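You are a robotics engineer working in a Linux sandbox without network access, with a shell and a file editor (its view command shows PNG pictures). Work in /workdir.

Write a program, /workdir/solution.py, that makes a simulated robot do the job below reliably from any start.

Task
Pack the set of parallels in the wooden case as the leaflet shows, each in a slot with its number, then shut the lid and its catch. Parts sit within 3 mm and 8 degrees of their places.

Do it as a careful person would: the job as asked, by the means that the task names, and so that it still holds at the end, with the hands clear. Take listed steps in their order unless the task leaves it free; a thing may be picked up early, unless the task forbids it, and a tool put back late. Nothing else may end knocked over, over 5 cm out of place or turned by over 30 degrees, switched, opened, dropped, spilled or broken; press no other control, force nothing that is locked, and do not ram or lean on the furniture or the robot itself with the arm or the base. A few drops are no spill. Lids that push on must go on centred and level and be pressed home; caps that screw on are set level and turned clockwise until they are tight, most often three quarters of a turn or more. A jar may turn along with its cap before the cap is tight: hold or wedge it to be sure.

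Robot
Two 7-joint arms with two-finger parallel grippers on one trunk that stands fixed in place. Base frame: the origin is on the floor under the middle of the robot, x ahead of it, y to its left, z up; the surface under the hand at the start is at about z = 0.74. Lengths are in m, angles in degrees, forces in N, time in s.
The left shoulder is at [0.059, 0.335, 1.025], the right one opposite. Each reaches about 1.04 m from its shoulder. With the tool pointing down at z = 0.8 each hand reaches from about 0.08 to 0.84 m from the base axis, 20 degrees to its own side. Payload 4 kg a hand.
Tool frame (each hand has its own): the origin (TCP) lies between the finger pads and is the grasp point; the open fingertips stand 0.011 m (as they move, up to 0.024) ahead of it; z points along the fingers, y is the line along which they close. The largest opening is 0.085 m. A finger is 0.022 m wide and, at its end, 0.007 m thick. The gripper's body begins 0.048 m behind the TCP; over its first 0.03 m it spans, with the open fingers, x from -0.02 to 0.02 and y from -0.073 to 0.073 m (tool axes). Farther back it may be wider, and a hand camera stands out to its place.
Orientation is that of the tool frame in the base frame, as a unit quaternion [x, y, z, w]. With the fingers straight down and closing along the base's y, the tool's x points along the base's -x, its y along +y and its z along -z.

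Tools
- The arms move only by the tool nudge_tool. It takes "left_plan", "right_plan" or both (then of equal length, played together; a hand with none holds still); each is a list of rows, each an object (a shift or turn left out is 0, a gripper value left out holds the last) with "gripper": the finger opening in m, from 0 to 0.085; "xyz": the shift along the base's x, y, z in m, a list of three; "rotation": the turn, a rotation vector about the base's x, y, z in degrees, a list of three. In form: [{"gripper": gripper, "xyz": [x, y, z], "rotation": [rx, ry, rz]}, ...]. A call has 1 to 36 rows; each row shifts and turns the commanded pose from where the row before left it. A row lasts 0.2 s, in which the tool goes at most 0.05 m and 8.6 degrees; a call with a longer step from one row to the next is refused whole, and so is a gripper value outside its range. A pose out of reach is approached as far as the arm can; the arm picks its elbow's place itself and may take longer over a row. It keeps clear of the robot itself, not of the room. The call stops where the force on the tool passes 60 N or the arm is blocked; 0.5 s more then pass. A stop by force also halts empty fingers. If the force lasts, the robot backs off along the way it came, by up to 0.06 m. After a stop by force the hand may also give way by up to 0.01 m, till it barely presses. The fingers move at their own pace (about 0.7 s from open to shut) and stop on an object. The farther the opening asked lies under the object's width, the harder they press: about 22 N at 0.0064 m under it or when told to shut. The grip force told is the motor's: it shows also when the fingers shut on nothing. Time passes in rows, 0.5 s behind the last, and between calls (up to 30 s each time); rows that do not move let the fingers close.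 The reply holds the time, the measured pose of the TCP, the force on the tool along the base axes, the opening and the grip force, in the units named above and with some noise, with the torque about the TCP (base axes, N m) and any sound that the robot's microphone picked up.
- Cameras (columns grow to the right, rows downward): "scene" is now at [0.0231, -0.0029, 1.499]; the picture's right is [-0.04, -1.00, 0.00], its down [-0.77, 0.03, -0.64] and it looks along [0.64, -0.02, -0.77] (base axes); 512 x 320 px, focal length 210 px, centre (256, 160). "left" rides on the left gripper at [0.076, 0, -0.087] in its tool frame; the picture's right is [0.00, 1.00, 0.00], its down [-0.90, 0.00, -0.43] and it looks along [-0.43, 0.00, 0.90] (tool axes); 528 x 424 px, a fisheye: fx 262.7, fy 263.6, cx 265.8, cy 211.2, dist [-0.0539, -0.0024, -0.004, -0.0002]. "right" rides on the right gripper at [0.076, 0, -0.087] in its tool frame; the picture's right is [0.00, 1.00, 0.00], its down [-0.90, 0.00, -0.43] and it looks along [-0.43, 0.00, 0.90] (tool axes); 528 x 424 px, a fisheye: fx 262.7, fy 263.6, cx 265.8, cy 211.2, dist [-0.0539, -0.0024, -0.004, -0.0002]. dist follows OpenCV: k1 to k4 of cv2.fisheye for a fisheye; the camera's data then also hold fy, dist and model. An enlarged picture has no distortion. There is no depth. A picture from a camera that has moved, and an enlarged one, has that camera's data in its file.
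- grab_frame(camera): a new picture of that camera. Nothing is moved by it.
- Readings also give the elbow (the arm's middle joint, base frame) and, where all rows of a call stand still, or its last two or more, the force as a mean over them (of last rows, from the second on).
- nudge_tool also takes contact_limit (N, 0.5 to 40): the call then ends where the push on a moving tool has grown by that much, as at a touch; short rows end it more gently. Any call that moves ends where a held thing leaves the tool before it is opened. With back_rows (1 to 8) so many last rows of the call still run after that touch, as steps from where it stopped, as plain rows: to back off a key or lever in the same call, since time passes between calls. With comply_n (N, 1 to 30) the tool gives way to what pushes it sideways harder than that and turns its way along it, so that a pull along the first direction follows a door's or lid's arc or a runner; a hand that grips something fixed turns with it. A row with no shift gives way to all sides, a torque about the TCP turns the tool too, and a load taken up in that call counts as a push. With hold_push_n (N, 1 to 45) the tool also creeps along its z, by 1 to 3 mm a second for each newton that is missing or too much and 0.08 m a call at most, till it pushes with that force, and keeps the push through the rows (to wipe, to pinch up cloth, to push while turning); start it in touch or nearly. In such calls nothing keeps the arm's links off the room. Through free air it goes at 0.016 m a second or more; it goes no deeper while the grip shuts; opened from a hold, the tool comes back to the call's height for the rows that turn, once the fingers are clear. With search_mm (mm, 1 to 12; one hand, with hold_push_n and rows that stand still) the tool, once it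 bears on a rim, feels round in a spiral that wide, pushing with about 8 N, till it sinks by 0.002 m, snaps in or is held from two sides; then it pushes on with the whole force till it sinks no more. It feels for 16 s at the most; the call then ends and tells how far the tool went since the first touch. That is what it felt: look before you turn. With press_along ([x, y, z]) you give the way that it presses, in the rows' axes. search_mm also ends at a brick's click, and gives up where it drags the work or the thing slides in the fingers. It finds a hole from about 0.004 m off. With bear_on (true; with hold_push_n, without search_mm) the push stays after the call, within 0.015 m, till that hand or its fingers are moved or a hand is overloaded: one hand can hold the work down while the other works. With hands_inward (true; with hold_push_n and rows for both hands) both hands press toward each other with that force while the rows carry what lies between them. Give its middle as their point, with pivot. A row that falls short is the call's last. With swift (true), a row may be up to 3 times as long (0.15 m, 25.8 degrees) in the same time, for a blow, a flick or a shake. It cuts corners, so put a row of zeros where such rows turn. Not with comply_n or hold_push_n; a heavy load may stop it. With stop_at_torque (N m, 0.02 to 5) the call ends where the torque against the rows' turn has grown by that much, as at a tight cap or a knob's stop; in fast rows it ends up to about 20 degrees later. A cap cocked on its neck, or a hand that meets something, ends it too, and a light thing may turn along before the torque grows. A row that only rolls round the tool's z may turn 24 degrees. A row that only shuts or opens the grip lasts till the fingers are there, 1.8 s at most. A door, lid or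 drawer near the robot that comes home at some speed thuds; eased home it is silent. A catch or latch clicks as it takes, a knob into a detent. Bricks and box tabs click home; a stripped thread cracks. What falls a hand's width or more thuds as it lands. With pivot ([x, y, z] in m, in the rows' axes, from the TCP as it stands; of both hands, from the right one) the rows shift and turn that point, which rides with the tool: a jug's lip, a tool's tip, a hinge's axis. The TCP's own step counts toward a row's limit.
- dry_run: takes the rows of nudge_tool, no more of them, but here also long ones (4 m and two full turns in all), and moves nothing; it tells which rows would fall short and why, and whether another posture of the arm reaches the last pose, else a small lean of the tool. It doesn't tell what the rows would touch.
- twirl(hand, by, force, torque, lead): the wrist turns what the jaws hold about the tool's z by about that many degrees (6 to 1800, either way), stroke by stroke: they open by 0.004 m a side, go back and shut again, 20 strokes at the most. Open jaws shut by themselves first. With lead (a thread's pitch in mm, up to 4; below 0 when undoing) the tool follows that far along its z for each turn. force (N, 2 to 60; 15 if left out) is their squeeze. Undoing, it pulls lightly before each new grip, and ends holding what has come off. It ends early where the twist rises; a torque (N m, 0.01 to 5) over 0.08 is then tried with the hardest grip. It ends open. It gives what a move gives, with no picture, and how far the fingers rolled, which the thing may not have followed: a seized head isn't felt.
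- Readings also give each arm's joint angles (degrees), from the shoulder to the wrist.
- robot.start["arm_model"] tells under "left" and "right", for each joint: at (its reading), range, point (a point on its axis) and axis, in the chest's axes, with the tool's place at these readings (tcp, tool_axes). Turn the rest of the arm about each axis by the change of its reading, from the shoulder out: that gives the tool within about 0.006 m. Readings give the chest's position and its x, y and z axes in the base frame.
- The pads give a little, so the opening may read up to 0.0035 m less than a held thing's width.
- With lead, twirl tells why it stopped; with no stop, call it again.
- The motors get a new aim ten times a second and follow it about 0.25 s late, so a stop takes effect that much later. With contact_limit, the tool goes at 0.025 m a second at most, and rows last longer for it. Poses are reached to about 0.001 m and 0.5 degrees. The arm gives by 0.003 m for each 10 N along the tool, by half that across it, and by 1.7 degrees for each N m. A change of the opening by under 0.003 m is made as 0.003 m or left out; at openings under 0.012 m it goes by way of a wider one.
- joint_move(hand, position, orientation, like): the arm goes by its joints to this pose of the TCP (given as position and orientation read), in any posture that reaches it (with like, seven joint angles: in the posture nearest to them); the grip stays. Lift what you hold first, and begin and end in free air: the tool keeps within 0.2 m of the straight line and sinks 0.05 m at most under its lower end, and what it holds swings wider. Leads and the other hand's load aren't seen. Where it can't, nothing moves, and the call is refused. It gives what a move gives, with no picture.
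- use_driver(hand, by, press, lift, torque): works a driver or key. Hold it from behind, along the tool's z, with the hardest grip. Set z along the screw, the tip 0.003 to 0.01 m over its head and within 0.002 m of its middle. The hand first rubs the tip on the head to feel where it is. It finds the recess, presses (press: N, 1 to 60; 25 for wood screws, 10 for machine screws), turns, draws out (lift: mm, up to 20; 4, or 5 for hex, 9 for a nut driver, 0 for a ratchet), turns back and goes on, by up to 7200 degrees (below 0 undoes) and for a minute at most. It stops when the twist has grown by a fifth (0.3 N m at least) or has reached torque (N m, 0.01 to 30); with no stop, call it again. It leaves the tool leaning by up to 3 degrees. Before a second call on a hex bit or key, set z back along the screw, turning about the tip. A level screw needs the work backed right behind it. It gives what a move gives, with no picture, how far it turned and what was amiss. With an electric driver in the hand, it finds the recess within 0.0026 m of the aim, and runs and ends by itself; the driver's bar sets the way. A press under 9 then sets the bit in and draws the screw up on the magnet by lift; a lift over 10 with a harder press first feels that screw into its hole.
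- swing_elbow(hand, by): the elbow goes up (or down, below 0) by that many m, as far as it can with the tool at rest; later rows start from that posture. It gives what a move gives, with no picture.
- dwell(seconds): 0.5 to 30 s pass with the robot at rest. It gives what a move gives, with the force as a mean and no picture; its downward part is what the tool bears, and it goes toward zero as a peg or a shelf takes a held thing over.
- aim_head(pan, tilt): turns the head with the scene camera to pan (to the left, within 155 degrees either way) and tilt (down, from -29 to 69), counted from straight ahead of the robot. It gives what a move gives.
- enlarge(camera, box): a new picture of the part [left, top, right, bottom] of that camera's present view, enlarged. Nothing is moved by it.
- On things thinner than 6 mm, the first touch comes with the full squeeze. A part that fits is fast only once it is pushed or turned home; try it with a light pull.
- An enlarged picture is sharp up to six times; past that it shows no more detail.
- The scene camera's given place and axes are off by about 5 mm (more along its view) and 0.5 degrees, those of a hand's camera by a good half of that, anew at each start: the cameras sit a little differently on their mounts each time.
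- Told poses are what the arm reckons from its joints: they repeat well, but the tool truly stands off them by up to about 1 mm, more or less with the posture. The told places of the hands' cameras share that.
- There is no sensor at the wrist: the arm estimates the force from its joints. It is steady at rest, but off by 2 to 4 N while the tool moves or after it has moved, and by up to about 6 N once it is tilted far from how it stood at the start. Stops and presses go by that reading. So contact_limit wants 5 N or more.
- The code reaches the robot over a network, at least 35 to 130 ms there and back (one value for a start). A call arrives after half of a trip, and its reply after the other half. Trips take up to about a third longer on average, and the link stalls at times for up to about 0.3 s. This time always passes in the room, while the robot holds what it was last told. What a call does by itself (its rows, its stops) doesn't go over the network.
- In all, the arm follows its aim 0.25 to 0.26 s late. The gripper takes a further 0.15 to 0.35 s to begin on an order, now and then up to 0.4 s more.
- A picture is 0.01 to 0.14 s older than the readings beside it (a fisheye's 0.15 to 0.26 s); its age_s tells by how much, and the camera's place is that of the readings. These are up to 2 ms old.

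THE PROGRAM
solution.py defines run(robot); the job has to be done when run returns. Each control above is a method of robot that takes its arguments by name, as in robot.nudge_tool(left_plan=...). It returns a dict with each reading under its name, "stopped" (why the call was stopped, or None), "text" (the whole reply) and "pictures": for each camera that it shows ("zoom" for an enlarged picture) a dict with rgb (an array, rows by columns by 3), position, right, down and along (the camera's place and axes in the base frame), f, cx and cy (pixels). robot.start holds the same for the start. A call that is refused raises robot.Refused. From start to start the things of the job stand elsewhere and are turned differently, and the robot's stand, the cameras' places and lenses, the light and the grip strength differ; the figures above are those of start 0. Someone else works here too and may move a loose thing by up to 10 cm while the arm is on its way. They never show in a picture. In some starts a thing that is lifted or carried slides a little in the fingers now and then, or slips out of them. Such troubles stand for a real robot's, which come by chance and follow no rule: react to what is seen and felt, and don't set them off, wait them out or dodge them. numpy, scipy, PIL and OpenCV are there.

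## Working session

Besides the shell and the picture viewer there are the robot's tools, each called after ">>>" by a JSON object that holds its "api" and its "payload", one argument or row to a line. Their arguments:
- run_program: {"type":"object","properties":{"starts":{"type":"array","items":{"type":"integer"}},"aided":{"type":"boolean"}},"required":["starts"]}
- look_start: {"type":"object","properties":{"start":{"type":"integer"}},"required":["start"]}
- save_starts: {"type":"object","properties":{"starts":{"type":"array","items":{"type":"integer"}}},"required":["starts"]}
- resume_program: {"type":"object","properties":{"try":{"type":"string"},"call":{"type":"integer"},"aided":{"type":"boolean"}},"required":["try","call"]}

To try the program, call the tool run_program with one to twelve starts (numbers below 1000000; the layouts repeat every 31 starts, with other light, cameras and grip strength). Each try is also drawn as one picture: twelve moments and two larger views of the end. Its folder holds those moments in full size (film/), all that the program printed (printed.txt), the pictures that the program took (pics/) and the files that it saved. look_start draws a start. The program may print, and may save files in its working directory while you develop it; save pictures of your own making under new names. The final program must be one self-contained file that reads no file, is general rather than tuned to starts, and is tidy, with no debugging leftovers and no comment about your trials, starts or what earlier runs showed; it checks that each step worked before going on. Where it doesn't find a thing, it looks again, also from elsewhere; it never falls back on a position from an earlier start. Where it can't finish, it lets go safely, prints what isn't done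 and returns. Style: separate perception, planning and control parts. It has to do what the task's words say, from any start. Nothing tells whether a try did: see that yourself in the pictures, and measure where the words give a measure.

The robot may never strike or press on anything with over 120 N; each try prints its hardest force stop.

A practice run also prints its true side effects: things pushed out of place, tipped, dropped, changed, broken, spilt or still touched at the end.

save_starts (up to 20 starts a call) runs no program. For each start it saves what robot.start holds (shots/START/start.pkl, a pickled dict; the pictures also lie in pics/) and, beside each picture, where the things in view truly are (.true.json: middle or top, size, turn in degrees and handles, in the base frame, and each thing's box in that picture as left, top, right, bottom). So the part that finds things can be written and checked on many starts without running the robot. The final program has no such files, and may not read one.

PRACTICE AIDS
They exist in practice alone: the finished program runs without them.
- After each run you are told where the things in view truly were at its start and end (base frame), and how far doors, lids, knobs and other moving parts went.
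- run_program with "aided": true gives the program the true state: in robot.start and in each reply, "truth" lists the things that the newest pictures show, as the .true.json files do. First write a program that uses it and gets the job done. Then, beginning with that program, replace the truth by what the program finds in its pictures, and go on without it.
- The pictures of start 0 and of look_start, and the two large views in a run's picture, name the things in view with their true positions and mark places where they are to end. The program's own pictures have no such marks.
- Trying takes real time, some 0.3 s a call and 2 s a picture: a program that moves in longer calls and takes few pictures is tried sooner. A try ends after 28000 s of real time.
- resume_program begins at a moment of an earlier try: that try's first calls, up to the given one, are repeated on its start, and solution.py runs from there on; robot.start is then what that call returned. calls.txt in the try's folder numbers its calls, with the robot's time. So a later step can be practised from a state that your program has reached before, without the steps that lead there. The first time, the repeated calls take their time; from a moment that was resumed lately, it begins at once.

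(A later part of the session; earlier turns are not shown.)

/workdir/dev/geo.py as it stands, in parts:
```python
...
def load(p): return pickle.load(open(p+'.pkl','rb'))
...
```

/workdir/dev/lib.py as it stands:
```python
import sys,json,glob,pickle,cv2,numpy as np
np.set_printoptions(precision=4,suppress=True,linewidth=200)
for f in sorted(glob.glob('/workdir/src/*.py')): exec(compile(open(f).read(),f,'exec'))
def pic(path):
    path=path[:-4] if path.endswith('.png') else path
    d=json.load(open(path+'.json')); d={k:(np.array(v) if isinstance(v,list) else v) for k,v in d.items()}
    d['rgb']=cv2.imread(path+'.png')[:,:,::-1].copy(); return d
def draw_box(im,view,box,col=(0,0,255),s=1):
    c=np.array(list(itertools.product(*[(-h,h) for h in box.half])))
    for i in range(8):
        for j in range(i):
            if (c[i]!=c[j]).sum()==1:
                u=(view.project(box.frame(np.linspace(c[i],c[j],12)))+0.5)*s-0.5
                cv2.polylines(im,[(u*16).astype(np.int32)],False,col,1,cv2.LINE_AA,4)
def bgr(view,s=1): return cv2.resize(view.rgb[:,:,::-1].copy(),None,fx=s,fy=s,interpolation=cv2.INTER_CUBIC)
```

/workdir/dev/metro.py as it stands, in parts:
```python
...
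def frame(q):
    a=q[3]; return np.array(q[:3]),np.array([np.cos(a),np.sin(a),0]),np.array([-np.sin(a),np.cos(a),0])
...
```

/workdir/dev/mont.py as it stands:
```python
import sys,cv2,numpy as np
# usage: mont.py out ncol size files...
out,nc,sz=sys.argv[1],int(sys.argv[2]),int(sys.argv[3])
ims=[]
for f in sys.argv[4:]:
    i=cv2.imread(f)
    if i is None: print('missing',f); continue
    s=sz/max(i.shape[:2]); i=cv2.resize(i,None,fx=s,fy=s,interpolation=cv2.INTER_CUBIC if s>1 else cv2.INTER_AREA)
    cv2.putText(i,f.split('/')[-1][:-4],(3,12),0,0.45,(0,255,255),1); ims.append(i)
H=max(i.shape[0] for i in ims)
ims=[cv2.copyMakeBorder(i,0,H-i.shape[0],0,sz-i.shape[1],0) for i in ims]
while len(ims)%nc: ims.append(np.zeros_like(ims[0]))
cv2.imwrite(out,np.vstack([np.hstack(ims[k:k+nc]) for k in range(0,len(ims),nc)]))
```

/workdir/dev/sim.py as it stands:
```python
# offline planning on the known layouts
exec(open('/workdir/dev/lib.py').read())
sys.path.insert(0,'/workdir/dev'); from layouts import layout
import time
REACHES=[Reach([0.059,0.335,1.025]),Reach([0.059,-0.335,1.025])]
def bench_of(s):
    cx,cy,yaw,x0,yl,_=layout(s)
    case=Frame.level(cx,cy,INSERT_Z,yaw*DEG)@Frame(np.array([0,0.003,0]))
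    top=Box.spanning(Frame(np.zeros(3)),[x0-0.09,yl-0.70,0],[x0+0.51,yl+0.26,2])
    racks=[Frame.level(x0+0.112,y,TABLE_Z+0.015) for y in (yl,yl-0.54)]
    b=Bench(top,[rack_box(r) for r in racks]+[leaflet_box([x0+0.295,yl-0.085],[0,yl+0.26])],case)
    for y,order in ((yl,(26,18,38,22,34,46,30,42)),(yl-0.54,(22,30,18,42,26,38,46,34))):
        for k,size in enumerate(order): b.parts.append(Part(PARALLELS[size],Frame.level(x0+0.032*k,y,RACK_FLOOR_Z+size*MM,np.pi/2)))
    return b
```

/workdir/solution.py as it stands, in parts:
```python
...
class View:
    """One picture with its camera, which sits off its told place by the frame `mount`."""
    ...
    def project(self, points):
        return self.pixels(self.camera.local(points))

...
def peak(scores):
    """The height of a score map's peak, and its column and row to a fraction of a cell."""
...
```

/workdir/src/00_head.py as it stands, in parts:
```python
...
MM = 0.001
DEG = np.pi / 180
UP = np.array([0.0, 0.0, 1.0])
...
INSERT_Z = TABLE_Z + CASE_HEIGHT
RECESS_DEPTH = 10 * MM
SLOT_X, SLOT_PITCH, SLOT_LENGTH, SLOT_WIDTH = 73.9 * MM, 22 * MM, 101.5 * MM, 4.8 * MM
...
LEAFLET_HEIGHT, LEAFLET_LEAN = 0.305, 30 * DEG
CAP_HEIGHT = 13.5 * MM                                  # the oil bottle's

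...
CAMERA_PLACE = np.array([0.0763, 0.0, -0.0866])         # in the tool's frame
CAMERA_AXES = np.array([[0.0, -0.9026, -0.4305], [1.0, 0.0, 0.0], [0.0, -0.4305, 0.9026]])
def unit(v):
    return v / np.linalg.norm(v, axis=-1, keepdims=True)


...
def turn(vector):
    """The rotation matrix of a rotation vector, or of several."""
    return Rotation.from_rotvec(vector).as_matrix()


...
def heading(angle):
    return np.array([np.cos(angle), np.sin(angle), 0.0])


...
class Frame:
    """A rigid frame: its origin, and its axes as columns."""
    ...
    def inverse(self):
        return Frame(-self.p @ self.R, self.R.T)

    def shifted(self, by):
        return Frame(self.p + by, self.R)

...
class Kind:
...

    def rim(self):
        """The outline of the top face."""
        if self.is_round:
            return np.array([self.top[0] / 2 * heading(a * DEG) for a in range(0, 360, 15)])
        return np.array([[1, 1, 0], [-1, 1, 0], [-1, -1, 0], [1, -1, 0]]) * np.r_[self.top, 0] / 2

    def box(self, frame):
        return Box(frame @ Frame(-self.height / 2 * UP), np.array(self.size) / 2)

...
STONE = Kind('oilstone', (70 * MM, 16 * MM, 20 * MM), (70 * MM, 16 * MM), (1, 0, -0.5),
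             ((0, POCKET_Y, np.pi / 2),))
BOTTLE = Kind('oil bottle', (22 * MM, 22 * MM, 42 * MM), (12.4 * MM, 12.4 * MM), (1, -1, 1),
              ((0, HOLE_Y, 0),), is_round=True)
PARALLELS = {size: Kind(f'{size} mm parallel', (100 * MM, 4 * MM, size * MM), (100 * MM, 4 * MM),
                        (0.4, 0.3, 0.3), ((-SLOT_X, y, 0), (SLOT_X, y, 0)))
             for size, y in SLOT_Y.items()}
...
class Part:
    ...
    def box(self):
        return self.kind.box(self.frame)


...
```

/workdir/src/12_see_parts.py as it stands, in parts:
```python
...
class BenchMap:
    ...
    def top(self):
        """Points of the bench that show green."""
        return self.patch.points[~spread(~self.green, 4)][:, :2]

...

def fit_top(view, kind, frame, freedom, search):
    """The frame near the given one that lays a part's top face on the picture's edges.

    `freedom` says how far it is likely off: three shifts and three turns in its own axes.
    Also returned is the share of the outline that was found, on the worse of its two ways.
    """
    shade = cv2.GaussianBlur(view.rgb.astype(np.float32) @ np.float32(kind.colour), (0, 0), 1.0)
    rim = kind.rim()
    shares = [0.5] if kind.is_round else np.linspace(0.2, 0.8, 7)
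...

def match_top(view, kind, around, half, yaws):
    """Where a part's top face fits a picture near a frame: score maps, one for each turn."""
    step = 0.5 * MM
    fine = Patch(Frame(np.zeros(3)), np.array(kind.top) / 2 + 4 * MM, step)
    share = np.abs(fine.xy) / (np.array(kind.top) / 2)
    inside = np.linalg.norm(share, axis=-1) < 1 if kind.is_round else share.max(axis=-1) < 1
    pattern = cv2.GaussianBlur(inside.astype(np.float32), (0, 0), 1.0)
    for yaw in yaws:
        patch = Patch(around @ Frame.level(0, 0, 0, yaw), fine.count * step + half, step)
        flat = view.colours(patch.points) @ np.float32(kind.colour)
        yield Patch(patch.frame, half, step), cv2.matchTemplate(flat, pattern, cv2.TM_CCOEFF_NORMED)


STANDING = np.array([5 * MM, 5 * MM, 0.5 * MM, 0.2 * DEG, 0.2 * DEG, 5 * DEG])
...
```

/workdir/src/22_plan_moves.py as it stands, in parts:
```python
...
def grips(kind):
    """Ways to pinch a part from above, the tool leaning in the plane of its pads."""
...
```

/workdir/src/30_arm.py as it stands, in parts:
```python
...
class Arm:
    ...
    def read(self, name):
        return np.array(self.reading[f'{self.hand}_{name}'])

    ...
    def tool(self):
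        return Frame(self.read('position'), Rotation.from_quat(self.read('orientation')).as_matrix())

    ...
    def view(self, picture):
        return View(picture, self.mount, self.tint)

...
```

>>> {"api": "run_program", "payload": {
  "starts": [28]
}}

```text
start 28: the program ran to its end; ended at 250 s after 139 calls; force stops 0; side effects: parb is still touched; picture: runs/010_start28/film.png
truly, at the start (base frame, m): wooden case middle [0.577, -0.047, 0.754], turned -8.0 degrees; steel parallel middle [0.486, 0.195, 0.76], turned -90.0 degrees; steel parallel middle [0.518, 0.195, 0.756], turned -90.0 degrees; steel parallel middle [0.55, 0.195, 0.766], turned -90.0 degrees; steel parallel middle [0.582, 0.195, 0.758], turned -90.0 degrees; steel parallel middle [0.614, 0.195, 0.764], turned -90.0 degrees; steel parallel middle [0.646, 0.195, 0.77], turned -90.0 degrees; steel parallel middle [0.678, 0.195, 0.762], turned -90.0 degrees; steel parallel middle [0.71, 0.195, 0.768], turned -90.0 degrees; steel parallel middle [0.486, -0.345, 0.758], turned -90.0 degrees; steel parallel middle [0.518, -0.345, 0.762], turned -90.0 degrees; steel parallel middle [0.55, -0.345, 0.756], turned -90.0 degrees; steel parallel middle [0.582, -0.345, 0.768], turned -90.0 degrees; steel parallel middle [0.614, -0.345, 0.76], turned -90.0 degrees; steel parallel middle [0.646, -0.345, 0.766], turned -90.0 degrees; steel parallel middle [0.678, -0.345, 0.77], turned -90.0 degrees
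truly, at the end (base frame, m): wooden case middle [0.577, -0.047, 0.754], turned -8.0 degrees; steel parallel middle [0.486, 0.195, 0.76], turned -90.0 degrees; steel parallel middle [0.518, 0.195, 0.756], turned -90.0 degrees; steel parallel middle [0.55, 0.195, 0.766], turned -90.0 degrees; steel parallel middle [0.582, 0.195, 0.758], turned -90.0 degrees; steel parallel middle [0.515, 0.041, 0.783], turned 172.0 degrees; steel parallel middle [0.512, 0.019, 0.781], turned 172.0 degrees; steel parallel middle [0.486, -0.345, 0.758], turned -90.0 degrees; steel parallel middle [0.518, -0.345, 0.762], turned -90.0 degrees; steel parallel middle [0.55, -0.345, 0.756], turned -90.0 degrees; steel parallel middle [0.659, 0.0, 0.781], turned -8.0 degrees; steel parallel middle [0.614, -0.345, 0.76], turned -90.0 degrees; steel parallel middle [0.656, -0.022, 0.795], turned -8.0 degrees; steel parallel middle [0.662, 0.024, 0.783], turned -8.0 degrees; steel parallel middle [0.71, -0.345, 0.764], turned -90.0 degrees; oil phial middle [0.591, -0.012, 0.779], turned -1.0 degrees
0.0, 0.01] [0.29, 0.53, 0.16, -0.0, 0.9, -0.02] 1.0
 lies [0.32, 0.12, 0.16, 0.0, 0.9, -0.03] 134.4
TAKE 46 mm parallel left [0.18, -0.03, -0.78, 0.0, -0.11, -0.09] cost 0.65
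 grip 0.004 [0.7 0.  1.5] [-0.44, -0.19, -0.33, 0.08, 0.08, 0.02]
 watch [-0.59, -1.93, 0.31, 0.0, 0.0, 0.14] [0.15, -1.57, -2.09, 0.0, 0.6, -0.05] 0.86
  stage 0 True [0.64, -0.04, -0.36, -0.18, -0.1, -0.16] [-0.1 -0.9 -1.1]
  stage 1 True [0.39, 0.06, 0.12, -0.07, -0.09, -0.15] [-0.7 -0.7 -0.2]
  stage 2 True [-0.82, -0.42, -0.06, 0.25, 0.39, -0.14] [-0.8 -0.6 -0.8]
  stage 3 True [-0.81, 0.04, 0.03, 0.02, 0.25, 0.2] [-2.  -0.6 -2.6]
 seat False [-0.4, -0.07, 0.33, 0.02, 0.25, 0.09] [-0.9  0.5 -1. ]
 watch [-0.18, 0.13, -0.19, 0.0, 0.0, 0.0] [-0.23, 0.12, -0.37, -0.0, 1.01, 0.09] 1.0
 lies [-0.05, -0.0, -0.18, 0.0, 1.01, 0.09] 168.1
TAKE 42 mm parallel left [0.13, 0.11, -0.53, 0.0, -0.1, -0.01] cost 1.06
 grip 0.004 [1.6 0.3 2.3] [-0.38, 0.04, 0.37, 0.32, -0.32, 0.14]
 watch [-0.09, 0.15, -0.18, 0.0, 0.0, -0.03] [0.3, -1.45, -1.3, -0.0, 0.44, -0.02] 0.71
  stage 0 True [-0.42, -0.36, -0.06, -0.45, 0.19, 0.01] [-0.3 -1.1 -0.7]
  stage 1 True [0.34, 0.31, -0.14, 0.25, 0.12, 0.03] [-0.6 -0.4  0.7]
  stage 2 True [-0.43, 0.31, -0.28, 0.24, 0.12, 0.15] [-0.2  0.   0.2]
  stage 3 True [-0.18, -0.48, 0.5, -0.44, 0.18, 0.14] [-1.8  0.8  0.4]
 seat False [0.46, -0.35, 0.89, 0.03, -0.01, 0.03] [-0.4  0.2  1.5]
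 watch [0.08, -0.05, -0.1, 0.0, 0.0, 0.02] [0.04, -0.16, -0.42, -0.0, 1.17, 0.04] 0.86
 lies [-0.02, -0.08, -0.32, 0.0, 1.17, 0.01] 201.9
TAKE 42 mm parallel right [0.23, 0.66, -0.88, -0.0, -0.11, 0.06] cost 0.96
 grip 0.004 [-0.5 -0.6 -1.1] [-0.46, -0.53, -0.23, 0.24, -0.08, -0.4]
 watch [0.75, 1.73, -0.16, 0.0, 0.0, -0.09] [-0.6, -0.0, -2.08, -0.0, 0.65, -0.15] 0.86
  stage 0 True [0.02, -0.25, -1.02, 0.01, 0.32, -0.01] [-0.1 -0.3 -1.2]
  stage 1 True [0.71, 0.42, 1.01, -0.05, -0.49, -0.01] [ 0.1  1.  -2.7]
  stage 2 True [-0.79, -0.15, -1.17, 0.01, 0.43, -0.01] [-0.9  0.6 -1.9]
  stage 3 True [-0.83, 0.36, -0.33, -0.1, 0.42, -0.0] [-2.4  0.1 -1.8]
 seat True [-0.42, 0.88, 0.57, 0.04, 0.08, -0.0] [-4.9  0.1  3.2]
 watch [-0.03, 0.34, -0.26, 0.0, 0.0, 0.02] [-0.26, 0.99, -0.48, -0.0, 1.31, 0.05] 0.57
 lies [-0.21, 0.62, -0.22, -0.0, 1.31, 0.03] 233.6
TAKE 38 mm parallel right [-0.02, 0.46, -0.9, -0.0, -0.11, 0.03] cost 0.95
 grip 0.004 [-1.2 -1.2  0.4] [-0.65, -0.69, 0.77, 0.08, -0.24, -0.17]
 watch None [-0.03, 0.64, -2.01, -0.0, 1.01, -0.17] 0.86
TROUBLE the case is not where it was
```

```bash
cd /workdir; head -40 runs/010_start28/printed.txt | tail -35 | cut -c1-170; python3 dev/mont.py pics/a.png 5 380 $(ls runs/010_start28/pics/*zoom.png | tail -20)
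```

```text
TAKE oil bottle left [2.97, 1.27, 3.05, -0.02, -0.06, -0.02] cost 0.75
 grip 0.0128 [0.3 0.6 1.9] [-0.25, -1.1, -0.13, -0.08, -0.01, -0.31]
 watch [-0.5, -1.9, 0.07, 0.0, 0.0, 0.16] [11.49, -1.22, 14.0, -0.0, -1.02, 0.0] 0.5
  stage 0 False [5.76, -0.37, 12.03, 0.39, -0.25, -0.01] [ 0.4 -0.3  0. ]
  stage 1 False [5.87, 1.26, 16.89, 0.24, 0.03, 0.42] [-0.4 -1.1  0.8]
 seat False [6.04, 1.39, 23.98, -0.16, 0.19, 0.3] [ 0.4 -0.5 -0.3]
 watch [-0.08, 0.22, 0.03, 0.0, 0.0, -0.03] [-2.5, -0.7, 0.68, 0.0, 0.17, -0.0] 0.0
 lies [-2.28, -0.77, 0.65, 0.0, 0.17, 0.03] 76.2
TAKE oilstone right [-1.9, 4.06, -1.24, 0.01, -0.08, 0.01] cost 0.87
 grip 0.0161 [-0.1  0.5  0.5] [0.13, 0.3, -0.43, -0.05, -0.1, -0.17]
 watch [0.27, 2.58, 0.0, 0.0, 0.0, -0.16] [0.36, 0.23, -0.13, 0.0, 0.72, 0.07] 0.71
  stage 0 True [-0.46, -0.39, 0.07, 0.08, 0.29, 0.44] [ 0.8 -0.3 -2.9]
  stage 1 True [0.16, 0.54, -0.38, 0.27, 0.3, -0.04] [ 1.6  0.7 -0.6]
  stage 2 True [-0.13, -0.12, 0.59, -0.19, -0.06, -0.06] [ 0.   0.1 -1.1]
  stage 3 True [0.3, -0.7, -0.29, -0.19, -0.02, -0.13] [ 0.  -0.1 -1. ]
 seat False [0.15, 0.31, 2.3, -0.3, 0.38, -0.22] [-0.7  1.4 -1.4]
 watch [-0.16, -0.14, -0.62, 0.0, 0.0, 0.01] [0.05, 0.34, 0.18, 0.0, 0.05, -0.45] 1.0
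 lies [0.19, 0.19, 0.8, 0.0, 0.05, -0.47] 104.7
TAKE 46 mm parallel right [0.2, 0.58, -0.83, 0.0, -0.09, -0.03] cost 0.48
 grip 0.004 [ 0.6 -0.8  0.6] [-0.37, -0.29, 0.14, 0.01, -0.06, 0.01]
 watch [0.3, -0.35, -0.3, 0.0, 0.0, -0.01] [-0.18, 0.28, -1.19, -0.0, 0.11, -0.07] 0.86
  stage 0 True [-0.16, 0.07, 0.26, 0.21, 0.25, -0.02] [-0.6 -0.1 -2.1]
  stage 1 True [0.26, 0.11, -0.18, -0.23, -0.24, 0.05] [-1.2 -0.2 -1.8]
  stage 2 True [-0.14, -0.02, 0.16, 0.18, 0.36, 0.1] [-1.7  1.8 -2.5]
  stage 3 True [-0.33, -0.02, 0.55, 0.03, -0.12, -0.28] [-1.6  0.1 -2.2]
 seat True [0.14, 0.68, 1.04, -0.12, -0.02, 0.05] [-2.2  1.2  4. ]
 watch [-0.01, 0.4, 0.0, 0.0, 0.0, 0.01] [0.29, 0.53, 0.16, -0.0, 0.9, -0.02] 1.0
 lies [0.32, 0.12, 0.16, 0.0, 0.9, -0.03] 134.4
TAKE 46 mm parallel left [0.18, -0.03, -0.78, 0.0, -0.11, -0.09] cost 0.65
 grip 0.004 [0.7 0.  1.5] [-0.44, -0.19, -0.33, 0.08, 0.08, 0.02]
 watch [-0.59, -1.93, 0.31, 0.0, 0.0, 0.14] [0.15, -1.57, -2.09, 0.0, 0.6, -0.05] 0.86
  stage 0 True [0.64, -0.04, -0.36, -0.18, -0.1, -0.16] [-0.1 -0.9 -1.1]
  stage 1 True [0.39, 0.06, 0.12, -0.07, -0.09, -0.15] [-0.7 -0.7 -0.2]
  stage 2 True [-0.82, -0.42, -0.06, 0.25, 0.39, -0.14] [-0.8 -0.6 -0.8]
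  stage 3 True [-0.81, 0.04, 0.03, 0.02, 0.25, 0.2] [-2.  -0.6 -2.6]
```

View /workdir/pics/a.png

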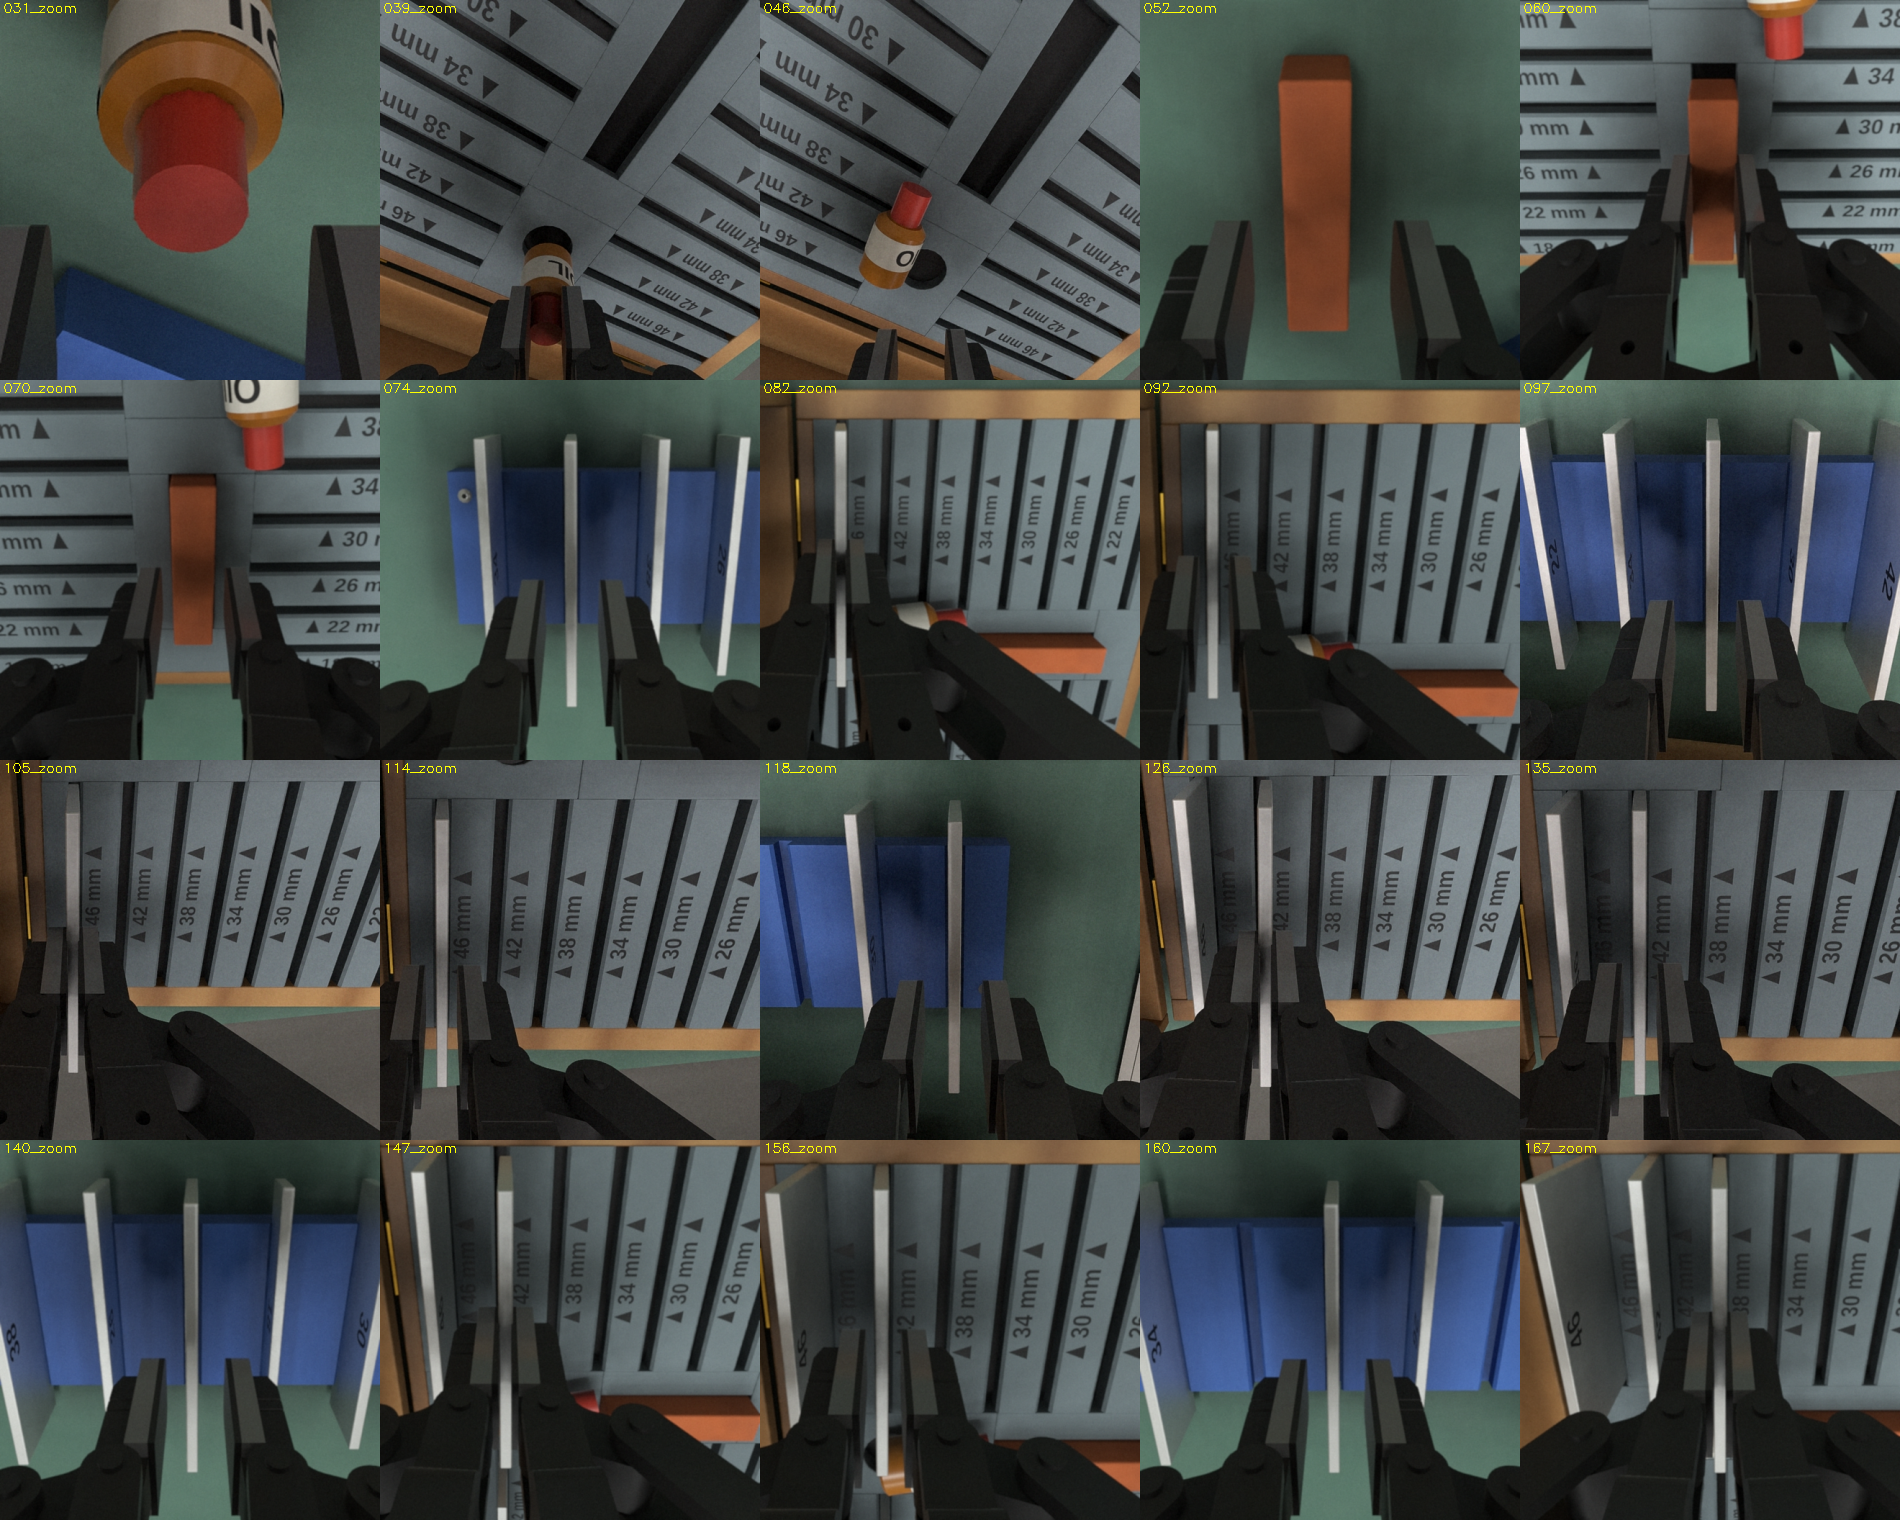

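```bash
cd /workdir
python3 - <<'E'
p='/workdir/src/00_head.py'; s=open(p).read()
s=s.replace("RECESS_DEPTH = 10 * MM","RECESS_DEPTH = 8 * MM")
old=s[s.index("    def rim(self):"):s.index("    def box(self, frame):")]
s=s.replace(old,'')
s=s.replace("(12.4 * MM, 12.4 * MM), (1, -1, 1),","(12.4 * MM, 12.4 * MM), (1, -0.7, -0.3),")
s=s.replace("CAP_HEIGHT = 13.5 * MM                                  # the oil bottle's","CAP_HEIGHT, BOTTLE_SHOULDER = 13.5 * MM, 16.5 * MM      # both down from the oil bottle's top")
open(p,'w').write(s)
p='/workdir/src/12_see_parts.py'; s=open(p).read()
old=s[s.index("def fit_top("):s.index("def match_top(")]
new='''def outline(view, kind, frame):
    """Points on the edges by which a part shows, each with the outward way, in four sets.

    That is the top face of a block, and the rims that bound the bottle against its ground.
    """
    if kind.is_round:
        outward = np.array([heading(a * DEG) for a in range(0, 360, 10)] * 3)
        rings = np.repeat([[kind.top[0] / 2, 0], [kind.size[0] / 2, BOTTLE_SHOULDER],
                           [kind.size[0] / 2, kind.height]], len(outward) // 3, axis=0)
        points = outward * rings[:, :1] - UP * rings[:, 1:]
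        hull = cv2.convexHull(view.project(frame(points)).astype(np.float32), returnPoints=False)
        hull = np.sort(hull.ravel())
        return points[hull], outward[hull], (rings[hull, 1] > 0).astype(int)
    outward = np.repeat([heading(a * DEG) for a in range(0, 360, 90)], 7, axis=0)
    stations = np.tile(np.linspace(-0.6, 0.6, 7), 4)[:, None] * np.cross(UP, outward)
    return (outward + stations) * np.r_[kind.top, 0] / 2, outward, np.repeat(np.arange(4), 7)


def fit_part(view, kind, frame, freedom, search):
    """The frame near the given one that lays a part's outline on the picture's edges.

    `freedom` says how far it is likely off: three shifts and three turns in its own axes.
    Also returned is the share of the outline that was found, on the worst of its sides.
    """
    rgb = cv2.GaussianBlur(view.rgb.astype(np.float32), (0, 0), 1.0)
    points, outward, sides = outline(view, kind, frame)
    rounding = outward * (1 if kind.is_round else [0, 1, 0]) * 0.15 * MM
    x = np.zeros(7)

    def placed(x):
        return frame @ Frame(x[:3] * freedom[:3], turn(x[3:6] * freedom[3:]))

    def drawn(x, step=0.0):
        return view.project(placed(x)(points + x[6] * rounding + step))

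    for span in (search, search / 2, 0.7 * MM):
        pixels = drawn(x)
        normals = unit(drawn(x, MM * np.cross(UP, outward)) - pixels) @ [[0, -1], [1, 0]]
        stride = np.sum((drawn(x, MM * outward) - pixels) * normals, axis=1)
        normals *= np.sign(stride)[:, None]
        far = int(span / MM * np.abs(stride).max()) + 3
        lines = pixels[:, None] + np.arange(-far, far + 1)[:, None] * normals[:, None]
        colours = cv2.remap(rgb, lines.astype(np.float32), None, cv2.INTER_LINEAR,
                            borderMode=cv2.BORDER_REPLICATE)
        drops = -np.gradient(colours @ kind.colour, axis=1) / np.percentile(colours.max(axis=-1), 80)
        strength, place = zip(*[peak(drop[None]) for drop in drops])
        offsets = np.array(place)[:, 0] - far
        good = (np.array(strength) > 0.015) & (np.abs(offsets) < far - 0.5)
        edges = pixels + offsets[:, None] * normals

        def misses(x):
            return np.sum((drawn(x) - edges) * normals, axis=1) * good

        x = least_squares(lambda x: np.r_[misses(x) / 0.7, x], x, loss='soft_l1').x
    good &= np.abs(misses(x)) < max(1.5, 0.3 * np.abs(stride).max())
    global DEBUG; DEBUG = (edges, good, drawn(x), x)
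    return placed(x), min(good[sides == side].mean() for side in set(sides))


'''
s=s.replace(old,new).replace('fit_top(','fit_part(')
open(p,'w').write(s)
E
cat > /tmp/t.py <<'E'
exec(open('/workdir/dev/lib.py').read())
M={'l':Frame(np.array([0.281,1.8636,-2.2999])*MM,turn(np.array([0.0746,-0.2202,-0.1019])*DEG)),'r':Frame(np.array([0.6501,-1.8347,-2.4069])*MM,turn(np.array([0.1551,0.1292,0.0619])*DEG))}
CAM=Frame(CAMERA_PLACE,CAMERA_AXES); ims=[]
def show(frame): return np.r_[frame.p / MM, Rotation.from_matrix(frame.R).as_rotvec(degrees=True)].round(2).tolist()
def go(n,h,kind,up,free,search=3*MM):
    v=View(pic(f'runs/010_start28/pics/{n}_zoom'),M[h]); tool=v.told@CAM.inverse()
    lean=np.arccos(-tool.R[2,2])*np.sign(-tool.R[2,0]*-1)
    g=min([g for g in grips(kind) if g.width==kind.top[1]],key=lambda g:abs(g.tool.R[2,0]-tool.R[2,0]))
    f=(tool@g.tool.inverse()).shifted(-up*MM*UP)
    f2,share=fit_part(v,kind,f,free,search); e,good,d,x=DEBUG
    print(n,kind.name,show(f.inverse()@f2),round(share,2),'round',round(x[6]*0.15,2),f2.p)
    im=bgr(v)
    for p,k,q in zip(e,good,d): cv2.circle(im,tuple(np.round(p).astype(int)),2,(0,255,0) if k else (0,0,255),-1)
    ims.append(im)
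return_=None
HELD=np.array([3*MM,1.5*MM,0.3*MM,0.05*DEG,0.1*DEG,0.7*DEG]); HELD2=np.array([3*MM,1.5*MM,2*MM,0.05*DEG,1*DEG,0.7*DEG])
RECESS_DEPTH=10*MM
go('031','l',BOTTLE,27,STANDING,5*MM); go('039','l',BOTTLE,0,HELD); go('052','r',STONE,27,STANDING,5*MM); go('060','r',STONE,0,HELD)
for n,h,s in (('074','r',46),('097','l',46),('118','l',42),('140','r',42),('160','r',38)): go(n,h,PARALLELS[s],27,STANDING*[1,1,10,1,1,1])
for n,h,s in (('082','r',46),('105','l',46),('126','l',42),('147','r',42),('167','r',38)): go(n,h,PARALLELS[s],0,HELD2)
ims=[cv2.resize(i,(440,440)) for i in ims[:5]+ims[9:12]]
cv2.imwrite('pics/a.png',np.vstack([np.hstack(ims[:4]),np.hstack(ims[4:])]))
E
python3 /tmp/t.py
```

```text
031 oil bottle [0.55, -0.9, 3.43, 0.04, -5.01, 0.72] 0.4 round -0.08 [0.4144 0.1506 0.7838]
039 oil bottle [-3.1, -0.41, 0.38, -0.01, -0.03, -0.0] 0.53 round 0.47 [0.5823 0.008  0.8187]
052 oilstone [-1.64, 1.53, 0.11, 0.0, 0.02, 0.21] 1.0 round -0.02 [ 0.4948 -0.2298  0.7591]
060 oilstone [0.28, -0.09, 1.36, 0.0, 0.05, 0.1] 0.71 round -0.08 [ 0.5729 -0.0737  0.7972]
074 46 mm parallel [0.19, 0.29, -1.02, -0.0, -0.01, 0.05] 1.0 round 0.05 [ 0.678  -0.3446  0.7923]
097 46 mm parallel [2.46, -1.94, -0.74, -0.0, -0.0, -0.0] 1.0 round 0.02 [0.645  0.1937 0.7923]
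118 42 mm parallel [1.53, -0.34, -0.93, 0.0, -0.0, -0.08] 1.0 round 0.03 [0.709  0.1936 0.7881]
140 42 mm parallel [0.46, 1.07, -0.51, -0.0, -0.01, -0.01] 1.0 round -0.03 [ 0.5822 -0.3448  0.7888]
160 38 mm parallel [0.84, 1.16, 0.07, -0.0, -0.01, 0.23] 1.0 round -0.02 [ 0.646  -0.3445  0.7845]
082 46 mm parallel [0.24, -0.08, -0.67, -0.0, -0.1, -0.06] 0.86 round -0.11 [0.6602 0.0216 0.8208]
105 46 mm parallel [1.4, 0.1, -1.11, 0.0, -0.23, 0.0] 0.86 round -0.17 [0.5146 0.0401 0.821 ]
126 42 mm parallel [1.63, 0.15, -0.96, 0.0, -0.27, 0.04] 0.86 round -0.13 [0.5113 0.016  0.8176]
147 42 mm parallel [0.14, -0.05, -0.37, -0.0, -0.12, -0.05] 1.0 round -0.16 [ 0.6567 -0.0024  0.8179]
167 38 mm parallel [1.23, -0.09, -0.94, -0.0, -0.15, -0.14] 1.0 round -0.2 [ 0.6565 -0.0223  0.8134]/tmp/t.py:7: RuntimeWarning: invalid value encountered in arccos
  lean=np.arccos(-tool.R[2,2])*np.sign(-tool.R[2,0]*-1)
```

View /workdir/pics/a.png

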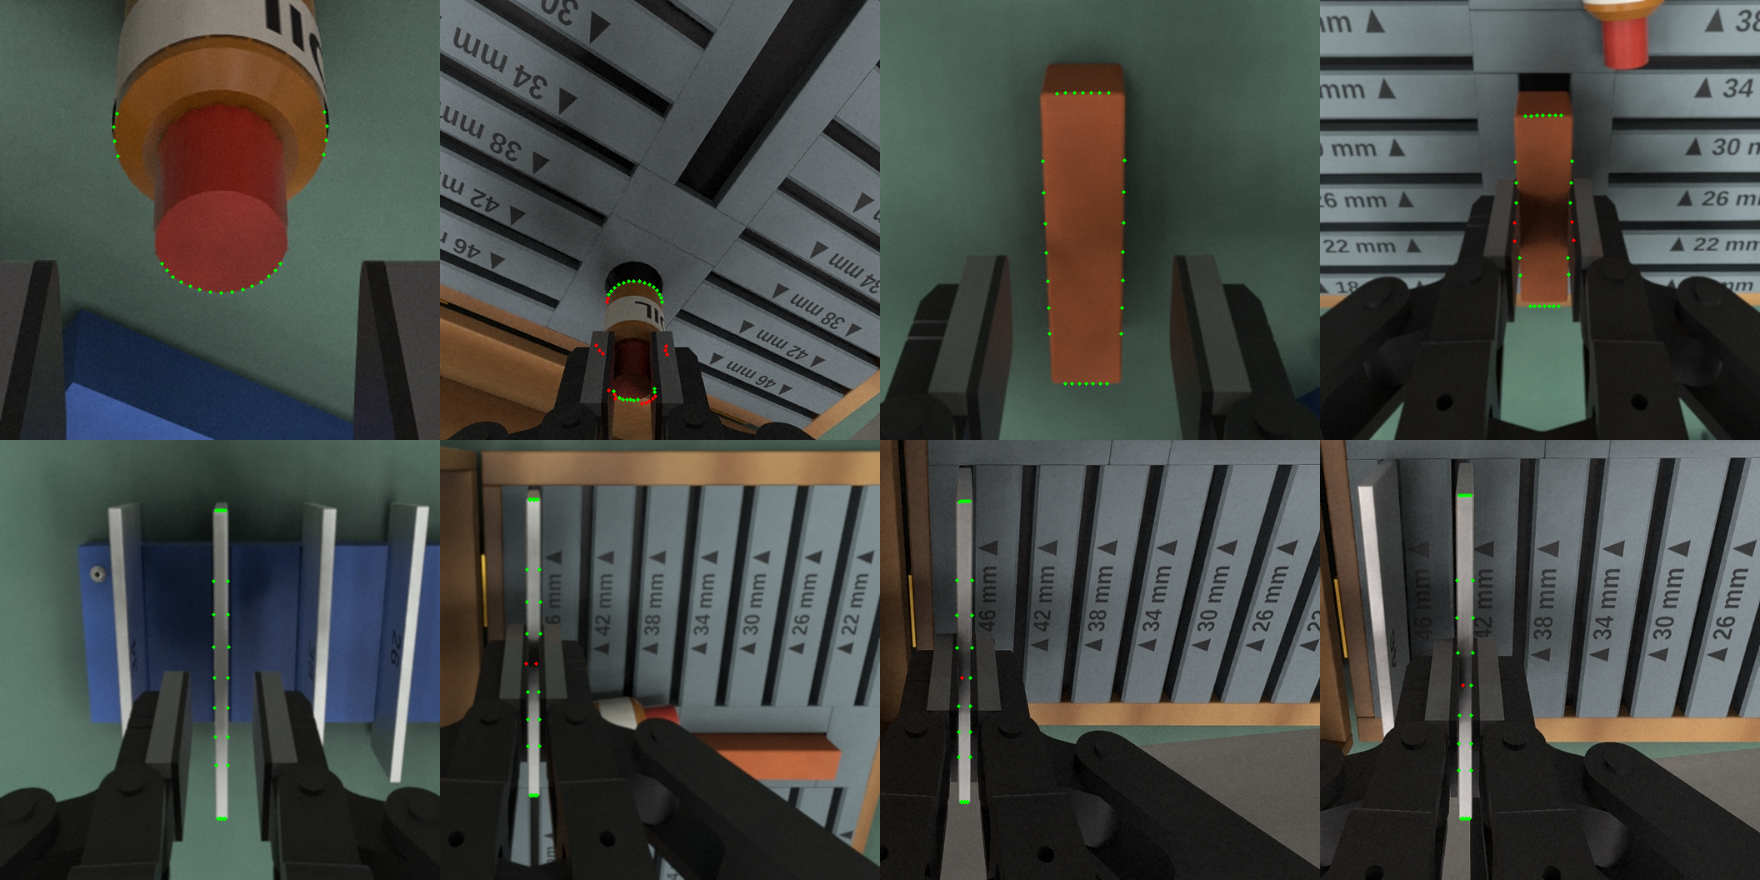

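```bash
cd /workdir && cat > /tmp/t.py <<'E'
exec(open('/workdir/dev/lib.py').read())
def show(frame): return np.r_[frame.p / MM, Rotation.from_matrix(frame.R).as_rotvec(degrees=True)].round(2).tolist()
CAM=Frame(CAMERA_PLACE,CAMERA_AXES)
for s in (0,1,2,5,7,19,21,28):
    st=pickle.load(open(f'shots/{s}/start.pkl','rb'))
    for h in('left','right'):
        tool=Frame(np.array(st[h+'_position']),Rotation.from_quat(st[h+'_orientation']).as_matrix())
        v=View(st['pictures'][h]); print(s,h,show(CAM.inverse()@tool.inverse()@v.told),v.focal,v.centre,st[h+'_orientation'])
E
python3 /tmp/t.py; grep -n "" runs/010_start28/calls.txt | sed -n 78,84p | cut -c1-300
```

```text
0 left [1.95, 1.08, 0.01, 0.01, 0.01, 0.06] [262.7 263.6] [265.3 210.7] [-0.001, 1.0, 0.0, 0.001]
0 right [-0.2, 0.0, 0.0, 0.01, 0.07, 0.05] [262.7 263.6] [265.3 210.7] [0.0, 1.0, 0.0, 0.0]
1 left [1.7, 0.04, -0.09, 0.04, 0.01, -0.04] [262.7 263.6] [265.3 210.7] [0.0, 1.0, 0.0, 0.0]
1 right [-0.3, 0.13, 0.01, 0.02, 0.05, -0.05] [262.7 263.6] [265.3 210.7] [0.0, 1.0, 0.0, -0.001]
2 left [1.25, 0.95, 0.34, 0.02, -0.06, 0.04] [262.7 263.6] [265.3 210.7] [-0.001, 1.0, 0.0, 0.0]
2 right [-0.05, -0.14, -0.18, 0.02, -0.0, 0.09] [262.7 263.6] [265.3 210.7] [-0.001, 1.0, 0.0, 0.0]
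5 left [1.9, 0.67, -0.24, -0.06, -0.03, -0.09] [262.7 263.6] [265.3 210.7] [0.0, 1.0, 0.0, 0.0]
5 right [-0.4, 0.09, 0.21, -0.05, -0.02, -0.07] [262.7 263.6] [265.3 210.7] [0.0, 1.0, 0.0, 0.001]
7 left [1.8, 0.54, 0.03, 0.01, 0.09, -0.01] [262.7 263.6] [265.3 210.7] [0.0, 1.0, 0.0, 0.0]
7 right [-0.35, -0.04, 0.31, 0.03, 0.13, -0.05] [262.7 263.6] [265.3 210.7] [0.001, 1.0, 0.0, 0.0]
19 left [0.8, -0.95, -0.34, -0.04, 0.03, 0.01] [262.7 263.6] [265.3 210.7] [0.0, 1.0, 0.0, 0.0]
19 right [0.2, 0.45, 0.16, -0.01, -0.02, 0.05] [262.7 263.6] [265.3 210.7] [0.0, 1.0, 0.0, 0.001]
21 left [-1.92, -0.65, -0.75, -0.03, 0.05, 0.09] [262.7 263.6] [265.3 210.7] [-0.001, 1.0, -0.001, 0.0]
21 right [0.17, -0.09, 0.12, 0.08, -0.05, 0.01] [262.7 263.6] [265.3 210.7] [0.0, 1.0, 0.001, 0.001]
28 left [-1.1, -1.04, -0.61, 0.04, -0.06, 0.03] [262.7 263.6] [265.3 210.7] [0.0, 1.0, 0.0, 0.0]
28 right [0.1, -0.13, 0.05, -0.02, 0.01, 0.05] [262.7 263.6] [265.3 210.7] [0.0, 1.0, 0.0, 0.0]
78:78 145.2 s nudge_tool
79:79 146.8 s nudge_tool
80:80 147.9 s nudge_tool
81:81 155.5 s nudge_tool
82:82 155.6 s grab_frame
83:83 158.4 s nudge_tool
84:84 158.5 s enlarge
```

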